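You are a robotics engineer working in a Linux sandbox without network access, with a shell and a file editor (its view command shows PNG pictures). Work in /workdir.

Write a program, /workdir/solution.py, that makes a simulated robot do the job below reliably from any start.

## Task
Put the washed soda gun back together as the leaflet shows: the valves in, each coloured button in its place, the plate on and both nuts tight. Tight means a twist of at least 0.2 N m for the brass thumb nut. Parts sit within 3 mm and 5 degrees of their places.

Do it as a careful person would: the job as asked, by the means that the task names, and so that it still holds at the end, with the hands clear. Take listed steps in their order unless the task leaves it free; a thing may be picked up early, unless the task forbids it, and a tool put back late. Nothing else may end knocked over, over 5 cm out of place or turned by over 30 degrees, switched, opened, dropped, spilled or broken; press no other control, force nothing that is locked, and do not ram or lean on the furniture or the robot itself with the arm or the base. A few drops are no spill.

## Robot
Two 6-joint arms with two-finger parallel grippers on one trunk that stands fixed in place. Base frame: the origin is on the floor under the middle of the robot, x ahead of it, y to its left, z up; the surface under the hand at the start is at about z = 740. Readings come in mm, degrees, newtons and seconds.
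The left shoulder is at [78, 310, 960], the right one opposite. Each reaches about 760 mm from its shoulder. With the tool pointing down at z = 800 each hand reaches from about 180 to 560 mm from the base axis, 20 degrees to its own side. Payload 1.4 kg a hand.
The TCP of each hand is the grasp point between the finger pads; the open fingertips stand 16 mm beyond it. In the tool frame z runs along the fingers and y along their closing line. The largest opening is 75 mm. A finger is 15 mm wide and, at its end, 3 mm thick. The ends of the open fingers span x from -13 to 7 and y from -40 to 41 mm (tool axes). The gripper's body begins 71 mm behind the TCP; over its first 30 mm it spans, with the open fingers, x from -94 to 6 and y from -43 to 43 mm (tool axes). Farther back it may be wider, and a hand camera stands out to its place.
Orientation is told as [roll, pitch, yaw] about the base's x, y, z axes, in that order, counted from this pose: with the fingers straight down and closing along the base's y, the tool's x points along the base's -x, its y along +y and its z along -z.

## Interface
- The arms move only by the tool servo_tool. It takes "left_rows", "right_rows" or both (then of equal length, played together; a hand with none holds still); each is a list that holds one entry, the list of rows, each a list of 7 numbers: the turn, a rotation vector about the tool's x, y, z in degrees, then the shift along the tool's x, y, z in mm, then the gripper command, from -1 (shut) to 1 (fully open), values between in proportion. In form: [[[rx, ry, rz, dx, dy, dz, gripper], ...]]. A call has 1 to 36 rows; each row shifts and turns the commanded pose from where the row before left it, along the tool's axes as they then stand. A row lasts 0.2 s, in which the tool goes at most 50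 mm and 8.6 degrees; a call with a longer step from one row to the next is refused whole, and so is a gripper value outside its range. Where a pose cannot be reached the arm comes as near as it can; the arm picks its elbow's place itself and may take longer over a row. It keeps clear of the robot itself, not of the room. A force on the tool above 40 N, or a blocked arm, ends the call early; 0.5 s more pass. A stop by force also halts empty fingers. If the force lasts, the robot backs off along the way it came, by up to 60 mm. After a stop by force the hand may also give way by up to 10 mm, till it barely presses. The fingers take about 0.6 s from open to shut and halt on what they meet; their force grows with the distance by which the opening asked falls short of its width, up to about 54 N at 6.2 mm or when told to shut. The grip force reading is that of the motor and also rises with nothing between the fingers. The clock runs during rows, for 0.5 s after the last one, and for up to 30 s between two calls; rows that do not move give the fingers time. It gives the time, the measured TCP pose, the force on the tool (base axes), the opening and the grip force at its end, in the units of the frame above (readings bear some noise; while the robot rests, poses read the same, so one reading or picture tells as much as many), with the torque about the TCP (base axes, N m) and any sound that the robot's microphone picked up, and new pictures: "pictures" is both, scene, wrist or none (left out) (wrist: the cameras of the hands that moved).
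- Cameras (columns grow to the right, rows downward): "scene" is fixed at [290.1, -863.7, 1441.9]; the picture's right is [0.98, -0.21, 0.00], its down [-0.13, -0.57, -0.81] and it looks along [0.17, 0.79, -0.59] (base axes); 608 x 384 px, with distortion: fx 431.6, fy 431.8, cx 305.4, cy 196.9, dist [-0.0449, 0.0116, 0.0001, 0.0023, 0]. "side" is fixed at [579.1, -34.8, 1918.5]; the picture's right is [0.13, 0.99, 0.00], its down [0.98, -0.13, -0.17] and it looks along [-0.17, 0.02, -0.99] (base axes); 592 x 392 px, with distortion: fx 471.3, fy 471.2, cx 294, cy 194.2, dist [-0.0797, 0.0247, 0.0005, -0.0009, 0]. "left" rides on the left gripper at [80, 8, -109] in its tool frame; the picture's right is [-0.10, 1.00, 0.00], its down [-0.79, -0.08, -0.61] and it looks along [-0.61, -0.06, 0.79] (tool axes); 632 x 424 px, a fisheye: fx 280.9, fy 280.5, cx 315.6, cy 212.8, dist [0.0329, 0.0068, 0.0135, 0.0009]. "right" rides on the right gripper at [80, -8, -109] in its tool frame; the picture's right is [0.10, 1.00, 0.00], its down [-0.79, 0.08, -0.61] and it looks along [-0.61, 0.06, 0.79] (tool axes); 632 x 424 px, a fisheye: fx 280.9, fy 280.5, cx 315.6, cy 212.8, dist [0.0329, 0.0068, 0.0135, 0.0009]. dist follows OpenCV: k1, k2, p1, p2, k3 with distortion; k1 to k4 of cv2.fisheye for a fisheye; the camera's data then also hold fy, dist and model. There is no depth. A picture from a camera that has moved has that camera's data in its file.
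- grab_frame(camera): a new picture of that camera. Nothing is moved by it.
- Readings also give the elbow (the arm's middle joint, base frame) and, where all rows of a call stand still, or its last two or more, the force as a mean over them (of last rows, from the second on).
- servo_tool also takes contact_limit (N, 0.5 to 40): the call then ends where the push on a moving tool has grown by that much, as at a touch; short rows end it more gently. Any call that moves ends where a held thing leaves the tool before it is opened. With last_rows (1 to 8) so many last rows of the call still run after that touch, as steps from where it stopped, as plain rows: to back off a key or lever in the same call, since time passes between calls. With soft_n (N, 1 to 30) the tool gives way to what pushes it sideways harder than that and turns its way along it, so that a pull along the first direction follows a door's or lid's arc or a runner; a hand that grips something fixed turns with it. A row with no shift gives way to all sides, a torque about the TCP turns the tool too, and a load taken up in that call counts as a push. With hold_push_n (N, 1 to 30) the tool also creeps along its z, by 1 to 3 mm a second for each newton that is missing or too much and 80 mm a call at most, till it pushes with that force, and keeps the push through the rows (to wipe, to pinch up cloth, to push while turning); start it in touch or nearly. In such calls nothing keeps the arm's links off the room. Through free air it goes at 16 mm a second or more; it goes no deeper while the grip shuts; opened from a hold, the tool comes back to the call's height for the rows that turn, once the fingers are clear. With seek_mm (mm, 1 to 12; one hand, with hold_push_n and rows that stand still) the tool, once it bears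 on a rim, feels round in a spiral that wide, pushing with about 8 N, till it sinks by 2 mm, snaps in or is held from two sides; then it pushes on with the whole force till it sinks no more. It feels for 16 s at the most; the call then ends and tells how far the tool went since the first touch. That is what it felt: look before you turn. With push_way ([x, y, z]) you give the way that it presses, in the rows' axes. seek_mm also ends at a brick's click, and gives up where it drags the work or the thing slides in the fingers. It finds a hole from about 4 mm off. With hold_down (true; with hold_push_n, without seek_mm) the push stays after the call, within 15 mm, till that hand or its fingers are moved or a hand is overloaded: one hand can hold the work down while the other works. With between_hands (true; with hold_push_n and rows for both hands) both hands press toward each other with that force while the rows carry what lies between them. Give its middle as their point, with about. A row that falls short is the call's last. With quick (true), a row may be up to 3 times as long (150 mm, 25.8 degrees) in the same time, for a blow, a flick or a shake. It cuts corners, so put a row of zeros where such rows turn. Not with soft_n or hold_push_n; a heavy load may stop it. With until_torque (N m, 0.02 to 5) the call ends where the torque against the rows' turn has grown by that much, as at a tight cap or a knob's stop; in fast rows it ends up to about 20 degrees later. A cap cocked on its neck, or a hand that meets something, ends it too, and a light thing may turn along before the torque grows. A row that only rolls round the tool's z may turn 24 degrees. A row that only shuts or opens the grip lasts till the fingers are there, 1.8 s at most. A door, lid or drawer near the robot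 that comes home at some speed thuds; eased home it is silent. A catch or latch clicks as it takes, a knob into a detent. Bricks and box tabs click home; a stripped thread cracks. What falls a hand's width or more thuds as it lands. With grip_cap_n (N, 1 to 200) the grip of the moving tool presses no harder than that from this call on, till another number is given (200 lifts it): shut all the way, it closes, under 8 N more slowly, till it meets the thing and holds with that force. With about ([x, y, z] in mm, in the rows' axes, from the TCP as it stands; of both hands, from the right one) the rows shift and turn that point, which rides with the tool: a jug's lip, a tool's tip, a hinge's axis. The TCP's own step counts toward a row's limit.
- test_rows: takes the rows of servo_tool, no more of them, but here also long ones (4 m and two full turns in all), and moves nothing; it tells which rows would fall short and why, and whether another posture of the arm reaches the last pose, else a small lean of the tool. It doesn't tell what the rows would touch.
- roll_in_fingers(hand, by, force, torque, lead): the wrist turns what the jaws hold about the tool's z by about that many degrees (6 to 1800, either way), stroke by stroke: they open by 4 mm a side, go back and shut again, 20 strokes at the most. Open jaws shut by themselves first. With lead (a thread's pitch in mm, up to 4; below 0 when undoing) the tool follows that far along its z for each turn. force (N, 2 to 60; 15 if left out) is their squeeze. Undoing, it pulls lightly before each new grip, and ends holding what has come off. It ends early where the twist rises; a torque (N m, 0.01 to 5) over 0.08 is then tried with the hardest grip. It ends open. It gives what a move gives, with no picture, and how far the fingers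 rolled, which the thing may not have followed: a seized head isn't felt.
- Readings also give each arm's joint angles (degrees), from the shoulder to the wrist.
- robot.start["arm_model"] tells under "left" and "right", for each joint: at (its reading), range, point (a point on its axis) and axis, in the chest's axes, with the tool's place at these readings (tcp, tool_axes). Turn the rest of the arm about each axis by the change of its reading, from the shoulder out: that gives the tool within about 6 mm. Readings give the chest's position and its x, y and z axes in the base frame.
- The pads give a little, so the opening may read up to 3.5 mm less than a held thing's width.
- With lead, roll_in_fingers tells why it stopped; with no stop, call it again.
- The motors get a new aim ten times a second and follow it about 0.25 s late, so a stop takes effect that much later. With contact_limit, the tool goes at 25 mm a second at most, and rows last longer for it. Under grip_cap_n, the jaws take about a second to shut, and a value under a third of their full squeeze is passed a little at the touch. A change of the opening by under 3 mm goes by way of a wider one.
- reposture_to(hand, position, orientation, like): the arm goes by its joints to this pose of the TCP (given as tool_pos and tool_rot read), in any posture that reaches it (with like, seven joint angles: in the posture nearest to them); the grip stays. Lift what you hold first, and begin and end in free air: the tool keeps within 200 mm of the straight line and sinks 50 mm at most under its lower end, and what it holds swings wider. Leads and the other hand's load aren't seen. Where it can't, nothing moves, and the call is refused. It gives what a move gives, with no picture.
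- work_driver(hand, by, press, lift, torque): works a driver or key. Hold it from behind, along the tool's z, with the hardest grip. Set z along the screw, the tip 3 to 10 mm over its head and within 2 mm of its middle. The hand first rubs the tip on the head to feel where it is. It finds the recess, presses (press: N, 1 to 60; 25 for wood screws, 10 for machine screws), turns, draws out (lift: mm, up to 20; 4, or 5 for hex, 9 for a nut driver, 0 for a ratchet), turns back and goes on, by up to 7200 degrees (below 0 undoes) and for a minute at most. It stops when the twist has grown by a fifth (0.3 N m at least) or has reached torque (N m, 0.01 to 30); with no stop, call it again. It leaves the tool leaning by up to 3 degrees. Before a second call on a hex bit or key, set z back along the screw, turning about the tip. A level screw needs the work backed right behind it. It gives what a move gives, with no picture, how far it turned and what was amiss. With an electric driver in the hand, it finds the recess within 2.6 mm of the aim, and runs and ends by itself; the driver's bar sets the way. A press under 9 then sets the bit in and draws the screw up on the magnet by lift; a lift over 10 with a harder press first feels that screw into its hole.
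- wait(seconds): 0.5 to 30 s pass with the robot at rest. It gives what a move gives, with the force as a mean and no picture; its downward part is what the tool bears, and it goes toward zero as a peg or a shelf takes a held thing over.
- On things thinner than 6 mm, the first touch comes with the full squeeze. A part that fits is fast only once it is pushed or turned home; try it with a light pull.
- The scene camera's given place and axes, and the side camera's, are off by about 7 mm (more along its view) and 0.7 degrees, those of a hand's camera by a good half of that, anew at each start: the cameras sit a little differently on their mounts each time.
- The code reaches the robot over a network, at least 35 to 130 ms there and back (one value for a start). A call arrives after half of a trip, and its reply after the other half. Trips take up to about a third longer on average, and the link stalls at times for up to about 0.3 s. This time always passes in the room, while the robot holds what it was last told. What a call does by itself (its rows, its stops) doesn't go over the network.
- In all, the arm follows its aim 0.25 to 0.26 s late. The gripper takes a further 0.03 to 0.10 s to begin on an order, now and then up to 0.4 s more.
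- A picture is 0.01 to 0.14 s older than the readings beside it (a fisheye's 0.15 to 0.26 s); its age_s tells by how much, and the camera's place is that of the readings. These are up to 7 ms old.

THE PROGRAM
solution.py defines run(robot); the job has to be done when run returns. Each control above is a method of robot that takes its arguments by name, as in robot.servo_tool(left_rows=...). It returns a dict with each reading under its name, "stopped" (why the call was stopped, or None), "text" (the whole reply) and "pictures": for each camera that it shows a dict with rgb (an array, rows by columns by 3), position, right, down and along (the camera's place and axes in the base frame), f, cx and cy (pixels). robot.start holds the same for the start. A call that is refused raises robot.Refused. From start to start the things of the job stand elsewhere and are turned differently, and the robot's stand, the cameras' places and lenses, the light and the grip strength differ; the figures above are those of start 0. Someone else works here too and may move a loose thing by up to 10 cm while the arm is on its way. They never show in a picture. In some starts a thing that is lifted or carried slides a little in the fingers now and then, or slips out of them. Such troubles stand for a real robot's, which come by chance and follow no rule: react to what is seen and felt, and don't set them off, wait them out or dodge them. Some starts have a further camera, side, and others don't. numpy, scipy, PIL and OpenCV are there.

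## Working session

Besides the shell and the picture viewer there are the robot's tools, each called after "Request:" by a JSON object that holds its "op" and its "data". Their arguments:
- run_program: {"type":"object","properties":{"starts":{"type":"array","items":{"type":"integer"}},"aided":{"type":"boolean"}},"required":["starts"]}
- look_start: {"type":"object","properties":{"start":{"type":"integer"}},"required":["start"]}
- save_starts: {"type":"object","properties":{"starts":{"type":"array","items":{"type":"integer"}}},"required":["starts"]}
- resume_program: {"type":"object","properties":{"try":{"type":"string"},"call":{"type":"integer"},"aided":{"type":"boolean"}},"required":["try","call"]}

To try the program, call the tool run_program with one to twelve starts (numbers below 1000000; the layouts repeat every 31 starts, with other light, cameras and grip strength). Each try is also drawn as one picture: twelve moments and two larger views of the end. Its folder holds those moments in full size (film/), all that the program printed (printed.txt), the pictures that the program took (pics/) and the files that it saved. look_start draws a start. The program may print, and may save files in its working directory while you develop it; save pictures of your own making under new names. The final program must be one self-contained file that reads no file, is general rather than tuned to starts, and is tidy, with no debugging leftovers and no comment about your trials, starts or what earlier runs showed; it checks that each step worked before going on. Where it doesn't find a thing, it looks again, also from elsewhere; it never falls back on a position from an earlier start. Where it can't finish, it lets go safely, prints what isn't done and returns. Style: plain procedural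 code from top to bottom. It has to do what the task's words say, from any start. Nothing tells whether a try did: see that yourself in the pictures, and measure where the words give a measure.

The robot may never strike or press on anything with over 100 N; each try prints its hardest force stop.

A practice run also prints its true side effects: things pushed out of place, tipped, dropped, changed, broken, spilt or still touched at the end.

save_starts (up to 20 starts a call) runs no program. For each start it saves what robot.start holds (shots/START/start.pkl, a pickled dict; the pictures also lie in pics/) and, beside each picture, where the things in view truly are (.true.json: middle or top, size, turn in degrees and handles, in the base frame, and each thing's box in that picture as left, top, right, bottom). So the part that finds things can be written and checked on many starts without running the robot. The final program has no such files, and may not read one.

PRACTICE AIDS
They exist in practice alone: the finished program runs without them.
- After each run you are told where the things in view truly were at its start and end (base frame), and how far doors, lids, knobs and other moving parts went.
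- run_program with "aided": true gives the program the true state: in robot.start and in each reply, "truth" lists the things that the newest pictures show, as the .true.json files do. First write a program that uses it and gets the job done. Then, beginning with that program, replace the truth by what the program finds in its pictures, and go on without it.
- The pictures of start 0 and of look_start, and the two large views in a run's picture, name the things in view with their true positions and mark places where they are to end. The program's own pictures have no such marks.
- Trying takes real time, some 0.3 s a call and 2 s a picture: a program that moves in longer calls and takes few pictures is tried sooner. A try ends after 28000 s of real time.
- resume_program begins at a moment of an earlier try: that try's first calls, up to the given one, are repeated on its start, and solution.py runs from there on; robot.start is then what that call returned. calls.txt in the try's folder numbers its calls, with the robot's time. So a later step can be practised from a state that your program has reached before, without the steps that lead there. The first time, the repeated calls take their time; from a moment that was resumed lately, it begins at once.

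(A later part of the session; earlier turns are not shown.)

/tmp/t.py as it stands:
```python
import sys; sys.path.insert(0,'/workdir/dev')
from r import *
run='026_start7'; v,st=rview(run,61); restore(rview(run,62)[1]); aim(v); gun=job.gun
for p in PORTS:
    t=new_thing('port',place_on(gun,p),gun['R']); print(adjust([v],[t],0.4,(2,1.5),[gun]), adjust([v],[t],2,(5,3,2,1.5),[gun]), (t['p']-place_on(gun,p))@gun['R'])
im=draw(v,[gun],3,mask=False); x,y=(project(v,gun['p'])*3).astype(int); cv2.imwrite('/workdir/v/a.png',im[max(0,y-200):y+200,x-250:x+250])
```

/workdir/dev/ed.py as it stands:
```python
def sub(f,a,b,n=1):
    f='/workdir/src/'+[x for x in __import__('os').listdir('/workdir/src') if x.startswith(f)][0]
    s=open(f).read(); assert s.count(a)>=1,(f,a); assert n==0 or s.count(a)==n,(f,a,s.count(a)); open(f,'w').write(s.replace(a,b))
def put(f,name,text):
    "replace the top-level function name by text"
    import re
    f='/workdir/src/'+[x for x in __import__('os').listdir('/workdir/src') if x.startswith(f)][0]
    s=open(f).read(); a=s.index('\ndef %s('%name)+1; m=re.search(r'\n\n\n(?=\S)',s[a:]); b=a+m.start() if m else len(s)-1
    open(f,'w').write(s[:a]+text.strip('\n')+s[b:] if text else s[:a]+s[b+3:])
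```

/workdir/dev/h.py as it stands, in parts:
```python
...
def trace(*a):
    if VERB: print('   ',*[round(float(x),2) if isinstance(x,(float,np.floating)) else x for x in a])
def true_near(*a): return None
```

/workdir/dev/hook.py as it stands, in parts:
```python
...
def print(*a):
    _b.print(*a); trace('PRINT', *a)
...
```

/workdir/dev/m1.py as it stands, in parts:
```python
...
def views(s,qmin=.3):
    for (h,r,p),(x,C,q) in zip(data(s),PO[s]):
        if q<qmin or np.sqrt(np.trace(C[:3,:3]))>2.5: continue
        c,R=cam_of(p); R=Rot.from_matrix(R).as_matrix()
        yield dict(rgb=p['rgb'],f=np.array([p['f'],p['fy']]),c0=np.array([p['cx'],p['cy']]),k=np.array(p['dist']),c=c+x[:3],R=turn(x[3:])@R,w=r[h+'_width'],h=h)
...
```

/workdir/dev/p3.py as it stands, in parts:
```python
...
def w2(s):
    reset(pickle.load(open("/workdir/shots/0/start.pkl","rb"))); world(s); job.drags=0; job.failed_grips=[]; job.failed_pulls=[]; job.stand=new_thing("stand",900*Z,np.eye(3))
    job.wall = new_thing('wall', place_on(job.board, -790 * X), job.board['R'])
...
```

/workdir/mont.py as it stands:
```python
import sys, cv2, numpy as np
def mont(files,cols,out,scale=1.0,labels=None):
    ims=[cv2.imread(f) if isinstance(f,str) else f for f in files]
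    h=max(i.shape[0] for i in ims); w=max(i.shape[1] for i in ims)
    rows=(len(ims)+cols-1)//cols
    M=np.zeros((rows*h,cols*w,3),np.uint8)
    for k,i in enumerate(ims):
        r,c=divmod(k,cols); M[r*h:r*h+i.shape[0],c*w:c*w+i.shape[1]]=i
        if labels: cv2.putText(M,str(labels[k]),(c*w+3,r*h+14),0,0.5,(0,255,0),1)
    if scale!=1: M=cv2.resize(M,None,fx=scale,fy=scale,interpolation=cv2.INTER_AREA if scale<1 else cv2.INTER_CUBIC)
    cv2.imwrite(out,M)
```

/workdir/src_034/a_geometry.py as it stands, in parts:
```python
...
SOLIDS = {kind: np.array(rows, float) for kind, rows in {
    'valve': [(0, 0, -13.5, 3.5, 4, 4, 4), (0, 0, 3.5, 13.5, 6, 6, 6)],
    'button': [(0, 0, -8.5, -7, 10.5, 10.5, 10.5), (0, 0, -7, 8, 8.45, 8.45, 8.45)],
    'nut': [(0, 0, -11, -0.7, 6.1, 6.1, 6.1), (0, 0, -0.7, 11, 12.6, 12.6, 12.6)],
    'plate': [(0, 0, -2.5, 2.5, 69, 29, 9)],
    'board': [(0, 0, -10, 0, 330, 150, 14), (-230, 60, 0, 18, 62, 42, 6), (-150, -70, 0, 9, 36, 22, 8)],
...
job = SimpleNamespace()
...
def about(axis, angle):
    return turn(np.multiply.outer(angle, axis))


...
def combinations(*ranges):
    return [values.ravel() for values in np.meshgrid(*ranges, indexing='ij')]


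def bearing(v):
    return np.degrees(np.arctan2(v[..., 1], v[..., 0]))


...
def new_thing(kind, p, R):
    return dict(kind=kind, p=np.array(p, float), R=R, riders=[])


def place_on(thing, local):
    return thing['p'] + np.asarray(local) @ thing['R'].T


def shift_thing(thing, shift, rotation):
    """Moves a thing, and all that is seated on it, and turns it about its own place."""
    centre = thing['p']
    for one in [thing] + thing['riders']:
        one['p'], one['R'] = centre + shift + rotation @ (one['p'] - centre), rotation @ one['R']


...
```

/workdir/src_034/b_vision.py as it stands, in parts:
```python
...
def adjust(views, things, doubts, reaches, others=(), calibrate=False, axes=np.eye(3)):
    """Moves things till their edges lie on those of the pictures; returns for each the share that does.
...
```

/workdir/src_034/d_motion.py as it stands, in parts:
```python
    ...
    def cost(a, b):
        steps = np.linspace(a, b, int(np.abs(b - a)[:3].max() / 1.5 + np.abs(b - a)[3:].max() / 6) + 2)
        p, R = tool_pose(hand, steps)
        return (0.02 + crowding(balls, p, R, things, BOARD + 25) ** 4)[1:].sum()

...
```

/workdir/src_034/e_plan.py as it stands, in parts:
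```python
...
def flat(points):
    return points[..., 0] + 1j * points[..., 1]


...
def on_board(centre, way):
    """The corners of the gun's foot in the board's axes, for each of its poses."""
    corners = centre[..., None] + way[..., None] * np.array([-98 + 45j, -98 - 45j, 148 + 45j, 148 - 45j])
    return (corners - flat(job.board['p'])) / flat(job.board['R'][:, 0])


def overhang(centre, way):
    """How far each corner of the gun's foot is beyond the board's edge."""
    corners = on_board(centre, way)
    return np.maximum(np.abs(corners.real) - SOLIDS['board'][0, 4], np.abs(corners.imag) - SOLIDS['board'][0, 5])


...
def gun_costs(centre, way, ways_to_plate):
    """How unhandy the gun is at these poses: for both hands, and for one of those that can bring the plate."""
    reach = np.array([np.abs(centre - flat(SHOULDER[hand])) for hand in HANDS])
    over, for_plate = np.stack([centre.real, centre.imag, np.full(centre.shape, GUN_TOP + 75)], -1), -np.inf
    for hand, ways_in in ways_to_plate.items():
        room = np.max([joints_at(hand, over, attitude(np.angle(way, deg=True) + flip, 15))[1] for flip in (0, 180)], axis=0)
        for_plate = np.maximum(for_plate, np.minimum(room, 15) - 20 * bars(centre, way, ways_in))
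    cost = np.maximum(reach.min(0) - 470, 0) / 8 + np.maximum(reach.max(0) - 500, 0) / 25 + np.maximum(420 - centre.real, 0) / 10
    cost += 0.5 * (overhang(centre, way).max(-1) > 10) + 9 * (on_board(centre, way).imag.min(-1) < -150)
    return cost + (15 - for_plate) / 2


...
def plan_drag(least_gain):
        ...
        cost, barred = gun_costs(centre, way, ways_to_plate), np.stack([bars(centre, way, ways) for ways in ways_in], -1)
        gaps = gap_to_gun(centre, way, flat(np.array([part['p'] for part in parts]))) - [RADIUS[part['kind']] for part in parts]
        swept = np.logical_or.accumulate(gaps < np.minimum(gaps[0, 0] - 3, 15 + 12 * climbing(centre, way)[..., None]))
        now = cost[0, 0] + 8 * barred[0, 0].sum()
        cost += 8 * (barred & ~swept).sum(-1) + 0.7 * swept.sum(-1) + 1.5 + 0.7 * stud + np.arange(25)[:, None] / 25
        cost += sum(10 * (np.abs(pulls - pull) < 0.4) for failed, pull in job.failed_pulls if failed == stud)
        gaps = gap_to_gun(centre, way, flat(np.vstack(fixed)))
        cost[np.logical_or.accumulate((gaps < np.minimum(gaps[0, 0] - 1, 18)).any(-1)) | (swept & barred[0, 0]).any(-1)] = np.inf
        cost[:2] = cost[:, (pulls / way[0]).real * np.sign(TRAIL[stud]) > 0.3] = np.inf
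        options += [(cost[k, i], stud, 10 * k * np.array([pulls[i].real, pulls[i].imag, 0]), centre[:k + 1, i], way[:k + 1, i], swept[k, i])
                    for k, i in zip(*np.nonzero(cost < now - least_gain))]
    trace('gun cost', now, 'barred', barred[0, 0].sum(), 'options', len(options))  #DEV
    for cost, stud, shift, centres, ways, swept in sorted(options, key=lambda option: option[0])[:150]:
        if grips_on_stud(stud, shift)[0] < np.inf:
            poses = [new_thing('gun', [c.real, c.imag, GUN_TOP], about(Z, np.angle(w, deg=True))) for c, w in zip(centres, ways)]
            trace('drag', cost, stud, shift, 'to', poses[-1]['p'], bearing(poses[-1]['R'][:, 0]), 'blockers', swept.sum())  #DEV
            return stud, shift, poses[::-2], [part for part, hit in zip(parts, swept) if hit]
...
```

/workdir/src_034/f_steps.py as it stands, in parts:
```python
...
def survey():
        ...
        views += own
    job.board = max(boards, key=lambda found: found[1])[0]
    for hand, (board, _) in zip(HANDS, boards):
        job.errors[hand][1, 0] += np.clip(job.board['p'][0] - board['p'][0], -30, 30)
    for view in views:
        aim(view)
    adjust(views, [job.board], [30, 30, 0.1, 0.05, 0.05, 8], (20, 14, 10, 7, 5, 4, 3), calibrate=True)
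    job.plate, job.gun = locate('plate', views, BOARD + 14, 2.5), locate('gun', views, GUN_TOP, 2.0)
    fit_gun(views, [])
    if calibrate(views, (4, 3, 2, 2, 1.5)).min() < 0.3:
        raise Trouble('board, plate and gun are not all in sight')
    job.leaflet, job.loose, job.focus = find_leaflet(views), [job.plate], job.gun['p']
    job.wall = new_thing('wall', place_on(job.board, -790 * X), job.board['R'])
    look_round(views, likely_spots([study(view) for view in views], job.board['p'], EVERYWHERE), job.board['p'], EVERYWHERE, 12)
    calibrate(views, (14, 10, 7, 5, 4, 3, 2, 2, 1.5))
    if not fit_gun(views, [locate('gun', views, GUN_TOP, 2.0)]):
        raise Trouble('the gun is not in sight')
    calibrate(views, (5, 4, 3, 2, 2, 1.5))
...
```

```bash
cd /workdir; grep -E "gun cost|^drag|drag |dragged|gun guess|fit gun|board moved" runs/034_start29/log.txt | cut -c1-260 | head -40; echo; for s in 4 52; do echo == $s; grep -E "gun cost|drag |dragged|gun guess|board moved" runs/034_start$s/log.txt | cut -c1-260 | head -30; done; sed -n 1,120p src/a_geometry.py
```

```text
25/4 fit gun [0.61 0.42 0.36 0.77 0.42 0.43] [ 559.77 -192.99  837.93] 121.61 ('soda g', [547.0, -172.0, 804.0], 'tilt', 1, 'yaw', 122.0)
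95/16 fit gun [0.79 0.45 0.44 0.64 0.4  0.46 0.64 0.46 0.4  0.79 0.43 0.45] [ 560.75 -192.3   837.54] 121.74 ('soda g', [547.0, -172.0, 804.0], 'tilt', 1, 'yaw', 122.0)
95/24 gun cost 35.04 barred 0 options 309
95/24 drag 15.0 1 [-155.88   90.      0.  ] to [420.5  -87.93 838.  ] 142.58 blockers 2
208/30 dragged [-144.68   94.11    0.  ] of [-155.88   90.      0.  ]
214/30 gun guess [431.49 -88.82 836.21] 140.16 ('soda g', [408.0, -81.0, 805.0], 'tilt', 0, 'yaw', 122.0) None
225/34 fit gun [0.22 0.09 0.1  0.2  0.1  0.11 0.5  0.36 0.29 0.66 0.32 0.28 0.5  0.34 0.28 0.67 0.3  0.28 0.5  0.36 0.29 0.66 0.32 0.28] [ 421.05 -102.09  837.37] 122.32 ('soda g', [408.0, -81.0, 805.0], 'tilt', 0, 'yaw', 122.0)
232/34 board moved [ 0.36  2.39 -0.02] [-0.   -0.    0.07] 0.66 3
232/36 gun cost 19.12 barred 1 options 140
232/36 drag 13.23 0 [ -5.18 -19.32   0.  ] to [ 419.4  -119.34  838.  ] 118.28 blockers 0
249/37 dragged [ -8.81 -14.47   0.  ] of [ -5.18 -19.32   0.  ]
256/37 gun guess [ 414.61 -111.09  837.24] 119.45 ('soda g', [406.0, -84.0, 805.0], 'tilt', 0, 'yaw', 120.0) None
266/41 fit gun [0.73 0.11 0.4  0.65 0.1  0.44 0.75 0.5  0.4  0.93 0.45 0.41 0.75 0.51 0.4  0.94 0.45 0.43 0.75 0.5  0.4  0.93 0.45 0.41] [ 418.1  -104.94  837.29] 120.12 ('soda g', [406.0, -84.0, 805.0], 'tilt', 0, 'yaw', 120.0)
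274/41 board moved [-0.21  2.27 -0.02] [-0.01 -0.01  0.01] 0.64 3
274/44 gun cost 19.31 barred 1 options 115
274/44 drag 13.33 0 [ -0. -20.   0.] to [ 420.51 -123.61  838.  ] 117.4 blockers 0
291/45 dragged [ -2.51 -24.97   0.  ] of [ -0. -20.   0.]
298/45 gun guess [ 417.22 -127.3   837.38] 116.65 ('soda g', [203.0, -183.0, 45.0], 'tilt', 143, 'yaw', -144.0) None
303/49 fit gun [0.09 0.07 0.06 0.07 0.08 0.07 0.28 0.2  0.24 0.25 0.21 0.25 0.08 0.12 0.1  0.08 0.1  0.09 0.11 0.12 0.11 0.18 0.16 0.16] [614.63  43.48 837.82] -49.7 ('soda g', [203.0, -183.0, 45.0], 'tilt', 143, 'yaw', -144.0)
316/54 fit gun [0.02 0.01 0.02 0.02 0.02 0.02 0.18 0.12 0.16 0.19 0.12 0.18 0.16 0.13 0.15 0.15 0.14 0.16 0.18 0.12 0.16 0.19 0.12 0.18] [684.99 147.89 837.32] -0.52 ('soda g', [203.0, -183.0, 45.0], 'tilt', 143, 'yaw', -144.0)
324/57 fit gun [0.11 0.09 0.14 0.11 0.1  0.14 0.25 0.24 0.22 0.27 0.26 0.21 0.17 0.16 0.19 0.17 0.16 0.19 0.25 0.24 0.22 0.27 0.26 0.21] [707.49 420.12 838.22] 0.09 ('soda g', [203.0, -183.0, 45.0], 'tilt', 143, 'yaw', -144.0)
332/61 fit gun [0.13 0.14 0.11 0.16 0.16 0.1  0.14 0.14 0.12 0.12 0.14 0.14 0.18 0.09 0.14 0.15 0.09 0.14 0.1  0.1  0.08 0.13 0.11 0.1 ] [793.99 375.08 837.17] -132.87 ('soda g', [203.0, -183.0, 45.0], 'tilt', 143, 'yaw', -144.0)
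341/65 fit gun [0.11 0.1  0.12 0.15 0.15 0.14 0.21 0.14 0.17 0.22 0.16 0.14 0.13 0.12 0.12 0.14 0.15 0.12 0.21 0.14 0.17 0.22 0.16 0.14] [712.22 556.25 838.7 ] 136.38 ('soda g', [203.0, -183.0, 45.0], 'tilt', 143, 'yaw', -144.0)
348/69 fit gun [0.21 0.21 0.18 0.18 0.26 0.25 0.25 0.26 0.27 0.21 0.2  0.22 0.27 0.28 0.31 0.2  0.28 0.21 0.29 0.29 0.3  0.23 0.28 0.21] [725.36 547.1  838.42] -43.47 ('soda g', [203.0, -183.0, 45.0], 'tilt', 143, 'yaw', -144.0)

== 4
94/26 gun cost 78.56 barred 1 options 109
94/26 drag 15.21 1 [-230.    0.    0.] to [415.08  -3.07 838.  ] -160.25 blockers 3
228/33 dragged [-236.31    6.1     0.  ] of [-230.    0.    0.]
235/33 gun guess [409.8   -0.12 838.06] -162.38 ('soda g', [378.0, -9.0, 803.0], 'tilt', 1, 'yaw', -155.0) ('blue p', [520.0, 5.0, 754.0], 'tilt', 0, 'yaw', -90.0)
251/36 board moved [-1.55  1.25 -0.02] [-0.    0.01 -0.13] 0.62 3
251/37 gun cost 10.69 barred 0 options 0
283/43 gun cost 10.69 barred 0 options 0
613/70 board moved [-0.99  1.11 -0.02] [-0.01  0.01  0.  ] 0.59 3
629/74 gun cost 10.74 barred 0 options 0
== 52
173/104 gun cost 84.58 barred 2 options 163
173/104 drag 18.57 1 [-121.24  -70.      0.  ] to [ 500.32 -122.35  838.  ] -126.83 blockers 4
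222/108 board moved [ 0.71  1.22 -0.01] [-0.01  0.   -0.03] 0.5 3
269/138 gun cost 85.04 barred 2 options 166
269/138 drag 16.34 1 [-220.    0.    0.] to [421.79 -79.14 838.  ] -158.58 blockers 4
444/150 dragged [-221.21    5.52    0.  ] of [-220.    0.    0.]
450/150 gun guess [420.15 -72.93 837.46] -158.99 ('soda g', [385.0, -81.0, 804.0], 'tilt', 1, 'yaw', -147.0) None
466/153 board moved [-0.57  1.29 -0.02] [-0.01 -0.   -0.14] 0.53 3
466/154 gun cost 10.28 barred 0 options 0
517/159 gun cost 10.28 barred 0 options 0
573/165 gun cost 10.28 barred 0 options 0
750/181 board moved [-0.3   1.4  -0.01] [-0.    0.   -0.09] 0.55 3
1056/349 gun cost 20.27 barred 0 options 0
1096/352 board moved [ 1.05  1.19 -0.01] [0.   0.   0.16] 0.42 3
1252/434 gun cost 20.19 barred 0 options 1
1252/434 drag 13.62 0 [ 120.   -207.85    0.  ] to [ 531.53 -213.37  838.  ] 155.58 blockers 3
1389/439 dragged [ 108.39 -214.07    0.  ] of [ 120.   -207.85    0.  ]
1395/439 gun guess [ 515.71 -223.35  836.82] 153.78 ('soda g', [494.0, -197.0, 805.0], 'tilt', 0, 'yaw', 139.0) None
1409/442 board moved [-1.14 -0.19 -0.02] [-0.01  0.01 -0.08] 0.49 3
1409/443 gun cost 7.85 barred 0 options 0
1526/452 board moved [-1.78 -0.16 -0.02] [-0.01  0.01 -0.18] 0.52 3
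1559/463 gun cost 7.82 barred 0 options 0
1628/468 board moved [-1.81 -0.12 -0.02] [-0.01  0.01 -0.14] 0.53 3
1642/472 gun cost 7.72 barred 0 options 0
"""Puts the soda gun together: valves, coloured buttons, plate and two thumb nuts.

Lengths are in mm, angles in degrees, forces in N. A thing is a dict with its kind, its
place p and its axes R in the base frame; the z axis of a small part runs from foot to top.
"""
from types import SimpleNamespace

import cv2
import numpy as np
from scipy.fft import fft2, ifft2
from scipy.ndimage import grey_dilation
from scipy.optimize import linear_sum_assignment
from scipy.spatial.transform import Rotation

X, Y, Z = np.eye(3)
TABLE, BOARD, GUN_TOP = 740.0, 750.0, 838.0

# The arms: first joint, link lengths, the TCP as seen from the wrist, stiffness in N m per degree.
SHOULDER = {'left': np.array([60.0, 300.0, 960.0]), 'right': np.array([60.0, -300.0, 960.0])}
HANDS = list(SHOULDER)
UPPER_ARM, FOREARM, WRIST, FOREARM_BEND = 264.0, 252.3, 73.9, 13.77
WRIST_TO_TCP = np.array([44.4, 0.0, 166.2])
FINGERS_DOWN = np.diag([-1.0, 1.0, -1.0])
STIFFNESS = np.array([1.4, 1.4, 1.4, 0.175, 0.175, 0.175])
# How far the gears of each joint give when upper arm, forearm and hand are level, and when the hand points sideways.
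SAG = np.array([(0, 0.3, 0, 0, 0, 0), (0, 0.27, 0.06, 0, 0, 0), (0, 0.1, 0, 0.58, 0, 0), (0, 0, 0, 0, -0.85, 0)])
# How a shoulder usually stands off its place, as shift and turn, and how much that and the joints' offsets vary.
STANCE = np.array([0, 0, -0.5, 0, -0.95, 0])
ARM_DOUBT = [[0.4, 0.15, 0.25, 2.2, 1.5, 2.2], [9, 2.5, 1.5, 0.1, 0.22, 0.01]]

# A finger, in slices along the tool's z: z, x of its back edge, y of its inner and outer side. Its front is flat.
FINGER_FRONT = 6.6
FINGER = np.array([(-71, -94, 4, 24), (-50, -72, 3, 24), (-32, -51.5, 2.2, 16.3), (-20, -38.4, 1.6, 11.25),
                   (-12, -31.8, 1.2, 7.9), (-7, -27.7, 0.95, 6.7), (5, -17.2, 0.4, 4.7), (16.5, -3.5, -0.2, 2.7)])

# The gun as the leaflet shows it, x toward the hose. Ports and colours are in the leaflet's order.
PORTS = np.array([(x, y, 0.0) for y in (14, -14) for x in (-28, 0, 28)])
COLOURS = ['blue', 'brown', 'yellow', 'green', 'red', 'orange']
STUDS = np.array([(-58.0, 0, 0), (58.0, 0, 0)])
GUN_SIDE = [(-98, 12), (-95, 17), (-71, 31), (72, 31), (101, 15.5), (127, 15)]
SEATS = ([dict(kind='valve', name='valve %d' % (k + 1), place=port) for k, port in enumerate(PORTS)]
         + [dict(kind='button', name=colour + ' button', place=port, colour=colour) for port, colour in zip(PORTS, COLOURS)]
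         + [dict(kind='plate', name='plate', place=0 * X)]
         + [dict(kind='nut', name='nut %d' % (k + 1), place=stud) for k, stud in enumerate(STUDS)])
SEAT_ORDER = ['valve', 'button', 'plate', 'nut']
RACK_HOLES = np.array([(x, y, 18.0) for y in (35, 85) for x in (-275, -230, -185)])

# Things as upright prisms with round corners: x, y, bottom, top, half length, half width, corner radius.
SOLIDS = {kind: np.array(rows, float) for kind, rows in {
    'valve': [(0, 0, -13.5, 3.5, 4, 4, 4), (0, 0, 3.5, 13.5, 6, 6, 6)],
    'button': [(0, 0, -8.5, -7, 10.5, 10.5, 10.5), (0, 0, -7, 8, 8.45, 8.45, 8.45)],
    'nut': [(0, 0, -11, -0.7, 6.1, 6.1, 6.1), (0, 0, -0.7, 11, 12.6, 12.6, 12.6)],
    'plate': [(0, 0, -2.5, 2.5, 69, 29, 9)],
    'board': [(0, 0, -10, 0, 330, 150, 14), (-230, 60, 0, 18, 62, 42, 6), (-150, -70, 0, 9, 36, 22, 8)],
    'gun': [(0, 0, -27, 0, 98, 31, 30), (110, 0, -27, 0, 46, 15, 4), (25, 0, -87, -82, 123, 45, 1),
            (-50, 0, -82, -12, 8, 37, 1), (110, 0, -82, -8, 8, 22, 1), (-80, 0, -65, -27, 14, 14, 14),
            (-58, 0, 0, 23, 3, 3, 3), (58, 0, 0, 23, 3, 3, 3), (-58, 0, 0, 4, 6, 6, 6), (58, 0, 0, 4, 6, 6, 6)],
    'leaflet': [(0, 0, -40, 0, 210, 149, 1)],
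    'wall': [(0, 0, -100, 900, 200, 900, 1)],
    'stand': [(0, 0, -900, -25, 156, 440, 5), (60, 300, -100, 130, 85, 85, 85), (60, -300, -100, 130, 85, 85, 85)],
}.items()}
RADIUS = {'valve': 15, 'button': 14, 'nut': 17, 'plate': 75, 'board': 365, 'gun': 180, 'leaflet': 260, 'wall': 1300, 'stand': 520}

# Rims that show on the small parts: radius, height, weight.
RIMS = {
    'valve': [(3.0, -13.3, .3), (4.25, -9.3, .8), (4.25, -8.1, .5), (4.25, -2.15, .8), (4.25, -1.15, .5),
              (5.9, 3.5, .7), (5.8, 13.3, 1)],
    'button': [(10.5, -8.4, 1), (10.5, -7, .7), (8.35, 7.8, 1), (6.7, -8.5, 1.3)],
    'nut': [(6.2, -11, 1), (12.5, -0.5, .8), (12.4, 10.9, 1), (3.1, 11, 2), (3.1, -11, 2)],
}

job = SimpleNamespace()


class Trouble(Exception):
    """A step did not go as it should."""


# ---------------------------------------------------------------- geometry

def length(v):
    return np.sqrt((np.asarray(v) ** 2).sum(-1))


def unit(v):
    return v / (length(v)[..., None] + 1e-12)


def turn(v):
    """Rotation matrices of rotation vectors."""
    v = np.array(v, float)
    return Rotation.from_rotvec(v.reshape(-1, 3), degrees=True).as_matrix().reshape(v.shape[:-1] + (3, 3))


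def turn_of(R):
    return Rotation.from_matrix(R).as_rotvec(degrees=True)


def about(axis, angle):
    return turn(np.multiply.outer(angle, axis))


def swing(a, b):
    """The shortest rotation that takes direction a to direction b."""
    normal = np.cross(a, b)
    return about(unit(normal + 1e-9 * Y), np.degrees(np.arctan2(length(normal), (a * b).sum(-1))))


def rotated(R, v):
    return (R @ np.asarray(v)[..., None])[..., 0]


def combinations(*ranges):
    return [values.ravel() for values in np.meshgrid(*ranges, indexing='ij')]


def bearing(v):
    return np.degrees(np.arctan2(v[..., 1], v[..., 0]))
```

```bash
cd /workdir/dev; cat p2.py | head -40; cat > p9.py <<'EOF'
from p3 import *
import re,glob
# edge room of the gun at all "fit gun" lines in the logs
for s in (29,4,52,21):
    w2(s%31)
    print(s,'board',job.board['p'],bearing(job.board['R'][:,0]),'gun',job.gun['p'],bearing(job.gun['R'][:,0]))
    c,w=flat(job.gun['p']),flat(job.gun['R'][:,0])
    print(on_board(np.array(c),np.array(w)).round())
def show(s,p,yaw):
    w2(s%31)
    c,w=np.array(p[0]+1j*p[1]),np.array(np.exp(1j*np.radians(yaw)))
    ax=(c+w*np.array([-98,-58,20,78,148])-flat(job.board['p']))/flat(job.board['R'][:,0])
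    print(s,p,yaw,'corners',on_board(c,w).round(),'axis',ax.round())
show(29,(421,-102),122.3);show(29,(418,-105),120);show(29,(417,-127),117);show(4,(401,1),-155);show(52,(406,-67),-147)
EOF
python p9.py
```

```text
from h import *
def world(s):
    T=tt.truth(s); pl=[t for t in T if 'plate' in t['name']][0]; y=pl['yaw']; y=y if y<0 else y-180; R=about(Z,y)
    job.plate=new_thing('plate',np.r_[pl['centre'][:2],761.5],R); job.board=new_thing('board',job.plate['p']+R@[150,70,-11.5],R)
    g=[t for t in T if 'body' in t['name']][0]; job.gun=new_thing('gun',np.r_[g['centre'][:2],837]+about(Z,g['yaw'])@[-26,0,0],about(Z,g['yaw']))
    job.leaflet=new_thing('leaflet',place_on(job.board,[330,265,122]),R@about(X,61)); job.loose=[job.plate]; rng=np.random.default_rng(s)
    for t in T:
        k=kind_of(t)
        if k in RIMS:
            p=np.array(t['centre'],float); ax=about(Z,rng.uniform(0,360))@about(Y,t['tilt'])@Z
            job.loose.append(part_at(k,p,ax,750 if t['foot_top_z'][0]>748 else 740))
def apply(part,way):
    grip,R,laid=way; up=tilt_of(laid)<30
    trace('relay',part['kind'],part['p'].round(),'t',round(tilt_of(part)),grip['hand'],grip['heading']%360,grip['lean'],'->',laid['p'].round(),round(tilt_of(laid)))
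    if part is job.plate: part.update(p=laid['p'],R=about(Z,bearing(R[:,0])))
    else: part.update(part_at(part['kind'],laid['p'],Z if up else about(Z,bearing(laid['R'][:,2]))@about(Y,LYING_TILT[part['kind']])@Z,ground_at(laid['p'])))
    return up
if __name__=='__main__':
  for s in [int(a) for a in sys.argv[1:] if a!='-v'] or range(31):
    world(s); t0=time.time(); relays=0; drags=[]; fails=[]; leans=[]
    for k in range(4):
        d=plan_drag()
        if not d: break
        stud,shift,poses,blockers=d
        for part in blockers:
            for i in range(2):
                w=plan_relay(part,poses); relays+=1
                if not w: fails.append(('blocker',part['kind'],part['p'].round())); break
                if apply(part,w): break
        job.gun=poses[0]; job.gun['p'][2]=837; drags.append((stud,int(length(shift)),len(blockers)))
    for kind,seats in (('valve',PORTS),('button',PORTS),('plate',[0*X]),('nut',STUDS)):
        for loc in seats:
            seat=seat_of(kind,loc); C=[p for p in job.loose if p['kind']==kind]
            if not C: continue
            part=min(C,key=lambda p:from_shoulders(p['p']).min()+3*tilt_of(p))
            for i in range(4):
                cost,grip,R=plan_seating(part,seat)
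                if grip: leans.append('%s%d'%(grip['hand'][0],grip['lean'])+('!%d'%cost if cost>6 else '')); break
                w=plan_relay(part); relays+=1
                if not w: break
29 board [434.56  88.43 750.  ] -45.00000000000001 gun [ 560.78 -194.05  837.  ] 122.0
[374.-176.j 395. -89.j 135.-121.j 155. -33.j]
4 board [520.   5. 750.] -89.99999999999999 gun [585.  29. 837.] -89.99999999999999
[-122.+110.j -122. +20.j  124.+110.j  124. +20.j]
52 board [512.61 -71.76 750.  ] -89.00000000000001 gun [577.55 -46.   837.  ] -89.00000000000001
[-123.+110.j -123. +20.j  123.+110.j  123. +20.j]
21 board [512.61 -71.76 750.  ] -89.00000000000001 gun [577.55 -46.   837.  ] -89.00000000000001
[-123.+110.j -123. +20.j  123.+110.j  123. +20.j]
29 (421, -102) 122.3 corners [211.-210.j 231.-122.j -29.-156.j  -9. -68.j] axis [221.-166.j 182.-157.j 106.-140.j  49.-127.j -19.-112.j]
29 (418, -105) 120 corners [208.-217.j 231.-130.j -30.-154.j  -6. -67.j] axis [220.-174.j 181.-164.j 106.-143.j  50.-128.j -18.-110.j]
29 (417, -127) 117 corners [219.-238.j 247.-152.j -15.-162.j  13. -76.j] axis [233.-195.j 195.-183.j 121.-159.j  66.-141.j  -1.-119.j]
4 (401, 1) -155 corners [  3. -11.j -78. -49.j 107.-234.j  26.-272.j] axis [-37. -30.j -21. -66.j  12.-137.j  37.-190.j  67.-253.j]
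52 (406, -67) -147 corners [-20.  +0.j -97. -47.j 110.-208.j  34.-256.j] axis [-59. -23.j -37. -57.j   4.-123.j  35.-173.j  72.-232.j]
```

```bash
cd /workdir/dev; python - <<'EOF'
from ed import *
put('e','on_board','''
def on_board(centre, way, points=(-98 + 45j, -98 - 45j, 148 + 45j, 148 - 45j)):
    """Points of the gun, by default the corners of its foot, in the board's axes, for each of its poses."""
    return (centre[..., None] + way[..., None] * np.array(points) - flat(job.board['p'])) / flat(job.board['R'][:, 0])


def edge_room(centre, way):
    """How much nearer to the table's edge the gun may get before its studs or its weight are in danger of leaving the board."""
    return (on_board(centre, way, (-58, 20, 58)).imag + SOLIDS['board'][0, 5] - [10, 35, 10]).min(-1)
''')
sub('e',"""    cost += 0.5 * (overhang(centre, way).max(-1) > 10) + 9 * (on_board(centre, way).imag.min(-1) < -150)
""","""    cost += 0.5 * (overhang(centre, way).max(-1) > 10) + np.maximum(-edge_room(centre, way), 0) / 2
    cost += np.interp(-on_board(centre, way).imag.min(-1) - SOLIDS['board'][0, 5], (0, 15, 140), (0, 5, 10))
""")
sub('e',"""        cost[:2] = cost[:, (pulls""","""        # The gun may swing round less than a cart would, or not at all.
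        room = np.minimum(edge_room(centre, way), edge_room(centre[0] + 10 * np.arange(25)[:, None] * pulls, way[0]))
        cost[np.logical_or.accumulate(room < min(room[0, 0] - 1, 0))] = np.inf
        cost[:2] = cost[:, (pulls""")
put('f','fit_gun','''
def fit_gun(views, guesses, least=0.48):
    """Fits the gun, with all that is on it, from where it was and from these guesses, each also end for end and a port off.

    Tells whether the best of these fits is good enough; if not, the gun stays where it was taken to be.
    """
    fitted, shares = [], []
    for guess in [job.gun] + guesses:
        for angle, slide in zip(*combinations((0, 180), (0, -28, 28))):
            gun = dict(job.gun, riders=[dict(rider) for rider in job.gun['riders']])
            shift_thing(gun, place_on(guess, slide * X) - gun['p'], guess['R'] @ about(Z, angle) @ gun['R'].T)
            share = adjust(views, [gun], [8, 8, 2, 1.2, 1.2, 6], (12, 8, 5, 3, 2))[0]
            ends = adjust(views, [new_thing('gun ends', gun['p'], gun['R'])], [1, 1, 1, 0.3, 0.3, 0.5], (3, 2), [gun])[0]
            fitted, shares = fitted + [gun], shares + [share + 0.5 * ends]
    best = fitted[int(np.argmax(shares))]
    if max(shares) > least:
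        shift_thing(job.gun, best['p'] - job.gun['p'], best['R'] @ job.gun['R'].T)
    trace('fit gun', np.array(shares), job.gun['p'], bearing(job.gun['R'][:, 0]), true_near(views[-1], 'gun', job.gun['p']))  #DEV
    return max(shares) > least
''')
sub('f',"    fit_gun(views, [])\n","    fit_gun(views, [], 0)\n")
EOF
(python p3.py 29 4 21 0 1 2 3 5 6 7 8 9 10 11 12 13 > ../lg/p3a.txt 2>&1 &) ; python p3.py 14 15 16 17 18 19 20 22 23 24 25 26 27 28 30 > ../lg/p3b.txt 2>&1; sleep 20; cat ../lg/p3a.txt ../lg/p3b.txt | cut -c1-250
```

```text
bash: ../lg/p3a.txt: Not a directory
bash: ../lg/p3b.txt: Not a directory
cat: ../lg/p3a.txt: Not a directory
cat: ../lg/p3b.txt: Not a directory
```

```bash
cd /workdir/dev; mkdir -p /tmp/o; export OMP_NUM_THREADS=1; (python p3.py 29 4 21 0 1 2 3 5 6 7 8 9 10 11 12 13 > /tmp/o/p3a.txt 2>&1 &) ; python p3.py 14 15 16 17 18 19 20 22 23 24 25 26 27 28 30 > /tmp/o/p3b.txt 2>&1; sleep 20; cat /tmp/o/p3a.txt /tmp/o/p3b.txt | cut -c1-250
```

```text
29 15s drags [(1, 199, 3)] gun [428. -46.] 132 relays 4 l25 r10 l15 l25 l20 l15 r20 l20 l15 l25 l20 l15 l20 l30 l30 
4 14s drags [(1, 180, 3), (1, 40, 0), ('rake', 'right', 50, np.float64(0.4))] gun [442.  17.] -169 relays 5 r20 l15 l15 l15 l15 r20 r15 r15 r25 r20 r15 l15 l25 l15 
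  costly relay nut [660. -25. 751.] 0 right 0 45.0 5.4
21 28s drags [(1, 140, 4), ('rake', 'right', 55, np.float64(2.4)), ('rake', 'right', 45, np.float64(3.0)), ('rake', 'left', 60, np.float64(3.3)), ('rake', 'left', 45, np.float64(14.2)), (1, 50, 1), ('rake', 'left', 45, np.float64(0.6))] gun [ 483. -1
0 17s drags [(1, 100, 2)] gun [430.  31.] -120 relays 4 l15 r20 l15 l15 l20 r15 l25 l15 l15 l15 r15 r15 l0 l20 l15 
1 10s drags [(0, 110, 1)] gun [471. -39.] 71 relays 2 r15 r15 r20 l30 l25 r20 r15 r15 r20 r15 r15 l30!6 r30 r15 r25 
2 14s drags [(1, 140, 3), (0, 20, 0)] gun [437. 104.] -122 relays 3 l10 l15 l25 l25 l25 l30 l10 l25 l10 l30 r30 r20 l5 l20 r20 
3 24s drags [(1, 180, 4), (0, 80, 1), (0, 40, 1)] gun [433.  18.] -93 relays 10 l15 l15 l15 l15 l30 l15 r20 r20 l15 r20 r15 l15 l15 l15 r15 
  costly relay button [626.  41. 750.] 95 left 353 40.0 4.2
5 13s drags [(1, 110, 0)] gun [460. -69.] -121 relays 2 r15 r15 l30 l25 l25 l25 r15 r15 r10 r15 r15 l25 r20 r20 r10 
6 11s drags [(1, 180, 1)] gun [436. -21.] -178 relays 2 l25 l20 l25 l30 l30 l15 r15 r15 r15 r20 r15 r20 l20 r25 l15 
7 12s drags [(0, 160, 1)] gun [421.  -3.] 10 relays 2 l10 l15 r20 l15 l15 r10 r15 r20 r10 r15 r15 l15 r10 r25 
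8 20s drags [(1, 140, 2)] gun [449. -53.] -127 relays 4 l25 l25 r15 l20 l20 l25 r15 r15 r15 r15 r20 l20 r30 r20 r15 
9 24s drags [(1, 190, 5)] gun [428.  32.] -134 relays 5 l15 l15 r15 r25 l15 r15 l15 l15 r15 r20 r15 r15 r25 r30 r15 
10 28s drags [(0, 130, 4)] gun [439.  24.] 7 relays 6 l10 l15 l20 r15 l20 l30 r15 l15 r25 r15 r25 r30 l15 r15 r30 
14 13s drags [(1, 120, 2)] gun [426.  38.] -116 relays 2 l15 l15 l15 l15 l15 l20 l15 l15 l15 r20 r15 r15 l10 l20 r15 
15 12s drags [(1, 140, 3)] gun [449. -53.] -127 relays 3 l25 r15 l25 l20 l20 l20 r15 r15 r10 r15 r20 r30 r30 l25 r15 
16 10s drags [(1, 110, 0)] gun [425.  66.] -118 relays 0 l10 l15 l15 l20 l10 l10 r25 l15 l15 r25 r20 r15 r25 l30 l15 
17 10s drags [(1, 80, 0)] gun [ 456. -106.] -106 relays 3 r15 r15 r10 l25 r30 r30 r15 r10 r15 r20 r10 r10 r15 r15 r10 
18 13s drags [(1, 190, 1), (0, 150, 1)] gun [454. -66.] -82 relays 2 r15 r15 l30 l25 l25 l30 r15 r-20 l30 r15 r15 r30 r15 r15 r15 
19 19s drags [(0, 80, 2), (0, 240, 5), (0, 130, 1)] gun [452. -48.] 12 relays 8 r15 l20 r20 l20 l25 l30 r15 r15 l25 l20 r15 l30 r30 r10 r25 
20 16s drags [(0, 150, 5)] gun [419.  -8.] 52 relays 6 l15 l15 r15 l25 l30 l30!13 r10 r15 l15 r10 r15 l15 l-5!11 r15 l15 
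22 14s drags [(1, 110, 4)] gun [421. -61.] -137 relays 4 r15 l25 r10 l20 l20 l20 r-5 r10 l25 r15 r10 r10 r10 r20 r25 
23 14s drags [(0, 190, 2)] gun [424. -13.] 82 relays 2 r10 l15 l15 l20 l15 l15 l-20!6 r15 l15 r15 r15 r15 r25 r15 r20 
24 24s drags [(0, 170, 3)] gun [430.  34.] -10 relays 5 l10 l15 l15 r30 l30 l30!16 r15 r20 l15 r15 r20 l15 l15 r15 r25 
  costly relay valve [609. 339. 752.] 44 left 114 -35.0 13.5
25 12s drags [(0, 210, 2), (0, 50, 0)] gun [446. -10.] -6 relays 5 l15 l15 l20 l15 l20 l25 r15 l15 r20 r15 r20 r30 l20 r15 r25 
26 16s drags [(1, 100, 1)] gun [442.  32.] -121 relays 8 l15 l15 l15 l20 l15 l15 l15 r20 r15 r25 r25 l15 l-5!7 r30 r15 
27 23s drags [(0, 180, 3)] gun [ 458. -164.] 47 relays 7 r30 r10 r15 r10 r10 r15 r10 r10 r10 r25 r10 r15 r15 r10 r20 
28 9s drags [(0, 40, 0)] gun [460.  50.] -81 relays 1 l15 l15 l20 l20 r30 l15 l15 l20 l20 r25 r20 l30 l15 r30 r20 
30 17s drags [(1, 130, 4)] gun [474. -58.] -176 relays 4 l30 l30 r20 l30 l25 l20 l30 r15 r15 r20 r15 r15 r30 r25 l30!10 
```

```bash
cd /workdir/dev; sleep 30; cat /tmp/o/p3a.txt | sed 's/np.float64//g' | sed -n '2,4p;15,20p'; cat h.py | head -30; python p3.py 4 21 -v 2>&1 | sed 's/np.float64//g' | cut -c1-300
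```

```text
4 14s drags [(1, 180, 3), (1, 40, 0), ('rake', 'right', 50, (0.4))] gun [442.  17.] -169 relays 5 r20 l15 l15 l15 l15 r20 r15 r15 r25 r20 r15 l15 l25 l15 
  costly relay nut [660. -25. 751.] 0 right 0 45.0 5.4
21 28s drags [(1, 140, 4), ('rake', 'right', 55, (2.4)), ('rake', 'right', 45, (3.0)), ('rake', 'left', 60, (3.3)), ('rake', 'left', 45, (14.2)), (1, 50, 1), ('rake', 'left', 45, (0.6))] gun [ 483. -172.] -116 relays 12 r15 r15 r10 r15 r10 r15 r10 r10 r15 r20 r30 r20 r15 r10 FAIL ('valve', [657.0, 76.0, 746.0], 83, 71)
10 28s drags [(0, 130, 4)] gun [439.  24.] 7 relays 6 l10 l15 l20 r15 l20 l30 r15 l15 r25 r15 r25 r30 l15 r15 r30 
11 24s drags [(0, 180, 3)] gun [412.  27.] 46 relays 3 l10 l10 l20 l15 r15 l20 l10 r15 r20 r15 l15 r20 l10 r15 r25 
12 19s drags [(0, 140, 3)] gun [426. -12.] 10 relays 3 l15 r15 r20 l15 l20 l20 r10 r15 r15 r10 l15 r15 l15 r10 r25 
import os, sys, glob, pickle, json, time; sys.path.insert(0,'/workdir/dev'); sys.path.insert(0,'/workdir')
for f in sorted(glob.glob('/workdir/src/[a-f]_*.py')): exec(compile(open(f).read(),f,'exec'))
from mont import mont
import t as tt
np.set_printoptions(precision=2,suppress=True,linewidth=170)
cv2.setNumThreads(1)
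def reset(start):
    job.errors={h:np.zeros((2,6)) for h in HANDS}; job.mount={}
    for h in HANDS:
        pic=start['pictures'][h]; p,R=arm_pose(read_joints(start,h)); p=p+SHOULDER[h]
        job.mount[h]=dict(p=(pic['position']-p)@R,R=R.T@turn(turn_of(np.array([pic['right'],pic['down'],pic['along']]).T)))
def load(s):
    D=tt.data(s); reset(D[0][1]); V=[]
    for h,r,p in D:
        v=new_view(h,r); v['tag']=r.get('tag'); v['width']-=2*(v['width']<1); V.append(v)
    return V
def draw(v,things,scale=2,others=(),mask=True):
    im=cv2.resize(v['rgb'][...,::-1],None,fx=scale,fy=scale,interpolation=cv2.INTER_CUBIC)
    B=[o for t in [*things,*others] for o in [t]+t['riders'] if o['kind'] in SOLIDS]
    for t in things:
        rows=edges_of(t,v)
        if t['kind']!='fingers': rows=rows[in_sight(v,open_area(v,2),rows[:,:3],B)]
        if not len(rows): continue
        for u in project(v,rows[:,:3]):
            x,y=np.rint((u+.5)*scale-.5).astype(int)
            if 0<=x<im.shape[1] and 0<=y<im.shape[0]: im[y:y+1+(scale<3),x:x+1+(scale<3)]=(0,255,0) if t['kind']!='button' else (255,0,255)
    if mask: cv2.drawContours(im,cv2.findContours(cv2.resize(open_area(v),None,fx=scale,fy=scale,interpolation=0),1,1)[0],-1,(0,0,255),1)
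    return im
def fingers_in(v): return new_thing('fingers',v['eye'],v['R'])
def kind_of(t): return 'valve' if 'valve' in t['name'] else 'nut' if 'nut' in t['name'] else 'button' if 'gun button' in t['name'] else 'plate' if 'plate' in t['name'] else 'gun' if 'body' in t['name'] else None
    gun cost 75.15 barred 1 options 94
    drag 21.07 1 [-180.    0.    0.] to [456.07  -1.5  838.  ] -151.7 blockers 3
    gun cost 16.05 barred 0 options 11
    drag 11.24 1 [-20.    34.64   0.  ] to [441.96  16.59 838.  ] -169.12 blockers 0
    gun cost 8.88 barred 0 options 0
    gun cost 8.88 barred 0 options 0
4 18s drags [(1, 180, 3), (1, 40, 0), ('rake', 'right', 50, (0.4))] gun [442.  17.] -169 relays 5 r20 l15 l15 l15 l15 r20 r15 r15 r25 r20 r15 l15 l25 l15 
    gun cost 83.07 barred 3 options 143
    drag 9.88 1 [-121.24  -70.      0.  ] to [ 492.22 -127.67  838.  ] -126.99 blockers 4
    gun cost 4.32 barred 0 options 0
    gun cost 4.32 barred 0 options 0
    gun cost 12.32 barred 1 options 0
    gun cost 12.32 barred 1 options 0
    gun cost 12.32 barred 1 options 10
    drag 8.43 1 [ -0. -50.   0.] to [ 482.57 -171.78  838.  ] -115.82 blockers 1
    gun cost 5.33 barred 0 options 0
    gun cost 5.33 barred 0 options 0
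  costly relay nut [660. -25. 751.] 0 right 0 45.0 5.4
21 41s drags [(1, 140, 4), ('rake', 'right', 55, (2.4)), ('rake', 'right', 45, (3.0)), ('rake', 'left', 60, (3.3)), ('rake', 'left', 45, (14.2)), (1, 50, 1), ('rake', 'left', 45, (0.6))] gun [ 483. -172.] -116 relays 12 r15 r15 r10 r15 r10 r15 r10 r10 r15 r20 r30 r20 r15 r10 FAIL ('valve', [657.0, 7
```

```bash
cd /workdir; grep -v ' spot ' runs/034_start52/log.txt | grep -E "^(17[0-9]|18[0-9]|19[0-9])/" | cut -c1-260 | head -50; cat dev/hook.py; cat dev/cap.py; cat build.sh
```

```text
171/72   . 40 r 4 [559.9  18.4 905.6] off [ 1.4  0.1 -8.4] F [2.4, 0.1, 1.0] Mz 0.02 w 7.3 
171/72   view 30
171/72 look round [582.31  39.15 766.8 ] 0.12 ('right', np.float64(225.03308562764545))
171/72 look round [ 851.75 -179.31  750.  ] 0.22 None
173/73   . 41 r 7 [647.  -52.1 883.6] off [0.6 2.5 9.1] F [2.7, 0.9, 1.1] Mz 0.03 w 7.3 
173/73   view 31
173/73 look round [650.87 -64.2  760.04] 0.08 ('right', np.float64(189.20272619989368))
173/104 gun cost 84.58 barred 2 options 163
173/104 drag 18.57 1 [-121.24  -70.      0.  ] to [ 500.32 -122.35  838.  ] -126.83 blockers 4
173/105 RELAY valve [500.41 -37.6  763.44] 0.0 right 380.56 25.0 0 0.08


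# ---- development hooks
import pickle as _pickle, builtins as _b, time as _time, os as _os, sys as _sys
np.set_printoptions(precision=2, suppress=True, linewidth=200)
cv2.setNumThreads(1)
_n = [0]
def trace(*a):
    with open('log.txt', 'a') as f:
        _b.print('%.0f/%.0f' % (getattr(job, 'reply', {}).get('clock', 0), _time.process_time()), *[round(float(x), 2) if isinstance(x, (float, np.floating)) else x for x in a], file=f)
def print(*a):
    _b.print(*a); trace('PRINT', *a)
_calls = [0]
def said(hand, goal, rows, stopped):
    r = job.reply; _calls[0] += 1
    p = tool_pose(hand, joints_of(hand))[0]
    trace('  .', _calls[0], hand[0], rows, p.round(1), 'off', (p - tool_pose(hand, goal)[0]).round(1), 'F', r[hand + '_contact_force'], 'Mz', r[hand + '_moment'][2], 'w', r[hand + '_width'], stopped or '',
          *[(k, r[k]) for k in r if not k.startswith(('left_', 'right_', 'chest', 'stopped', 'text', 'clock', 'truth', 'pictures')) and 'joints allow' not in k])
_new_view = new_view
def _bare(t): return t and {k: ([_bare(r) for r in v] if k == 'riders' else v) for k, v in t.items() if k != 'views'}
def new_view(hand, reply):
    v = _new_view(hand, reply); _n[0] += 1; v['n'] = _n[0]; v['truth'] = reply.get('truth')
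    _os.makedirs('views', exist_ok=True)
    state = {k: getattr(job, k, None) for k in ('errors', 'mount', 'board', 'plate', 'gun', 'leaflet', 'wall', 'drags', 'loose', 'held', 'grip', 'lag', 'command', 'width')}
    state['call'] = _calls[0]
    _pickle.dump((dict(v, rgb=cv2.imencode('.png', v['rgb'], [cv2.IMWRITE_PNG_COMPRESSION, 1])[1]), state), open('views/%03d.pkl' % _n[0], 'wb'))
    trace('  view', _n[0])
    return v
def true_near(view, kind, p):
    T = [t for t in view.get('truth') or [] if {'gun': 'body', 'button': 'gun button'}.get(kind, kind) in t['name']]
    if not T: return None
    t = min(T, key=lambda t: length(np.array(t['centre']) - p))
    return t['name'][:6], t['centre'], 'tilt', t.get('tilt'), 'yaw', t.get('yaw')

class Enough(Exception): pass
def fit(seat): raise Enough
_drag = drag_gun
def drag_gun(*a):
    if job.drags > 2: raise Enough
    return _drag(*a)
_run = run
def run(robot):
    try: _run(robot)
    except Enough: print('capped', len(job.gun['riders']))
#!/bin/bash
# build.sh [final | extra dev files...]
cd /workdir
if [ "$1" = final ]; then cat src/[a-f]_*.py | grep -v '#DEV$' > solution.py
else cat src/[a-f]_*.py dev/hook.py "$@" > solution.py; fi
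python -c "import ast;ast.parse(open('solution.py').read())" && wc -l solution.py
```

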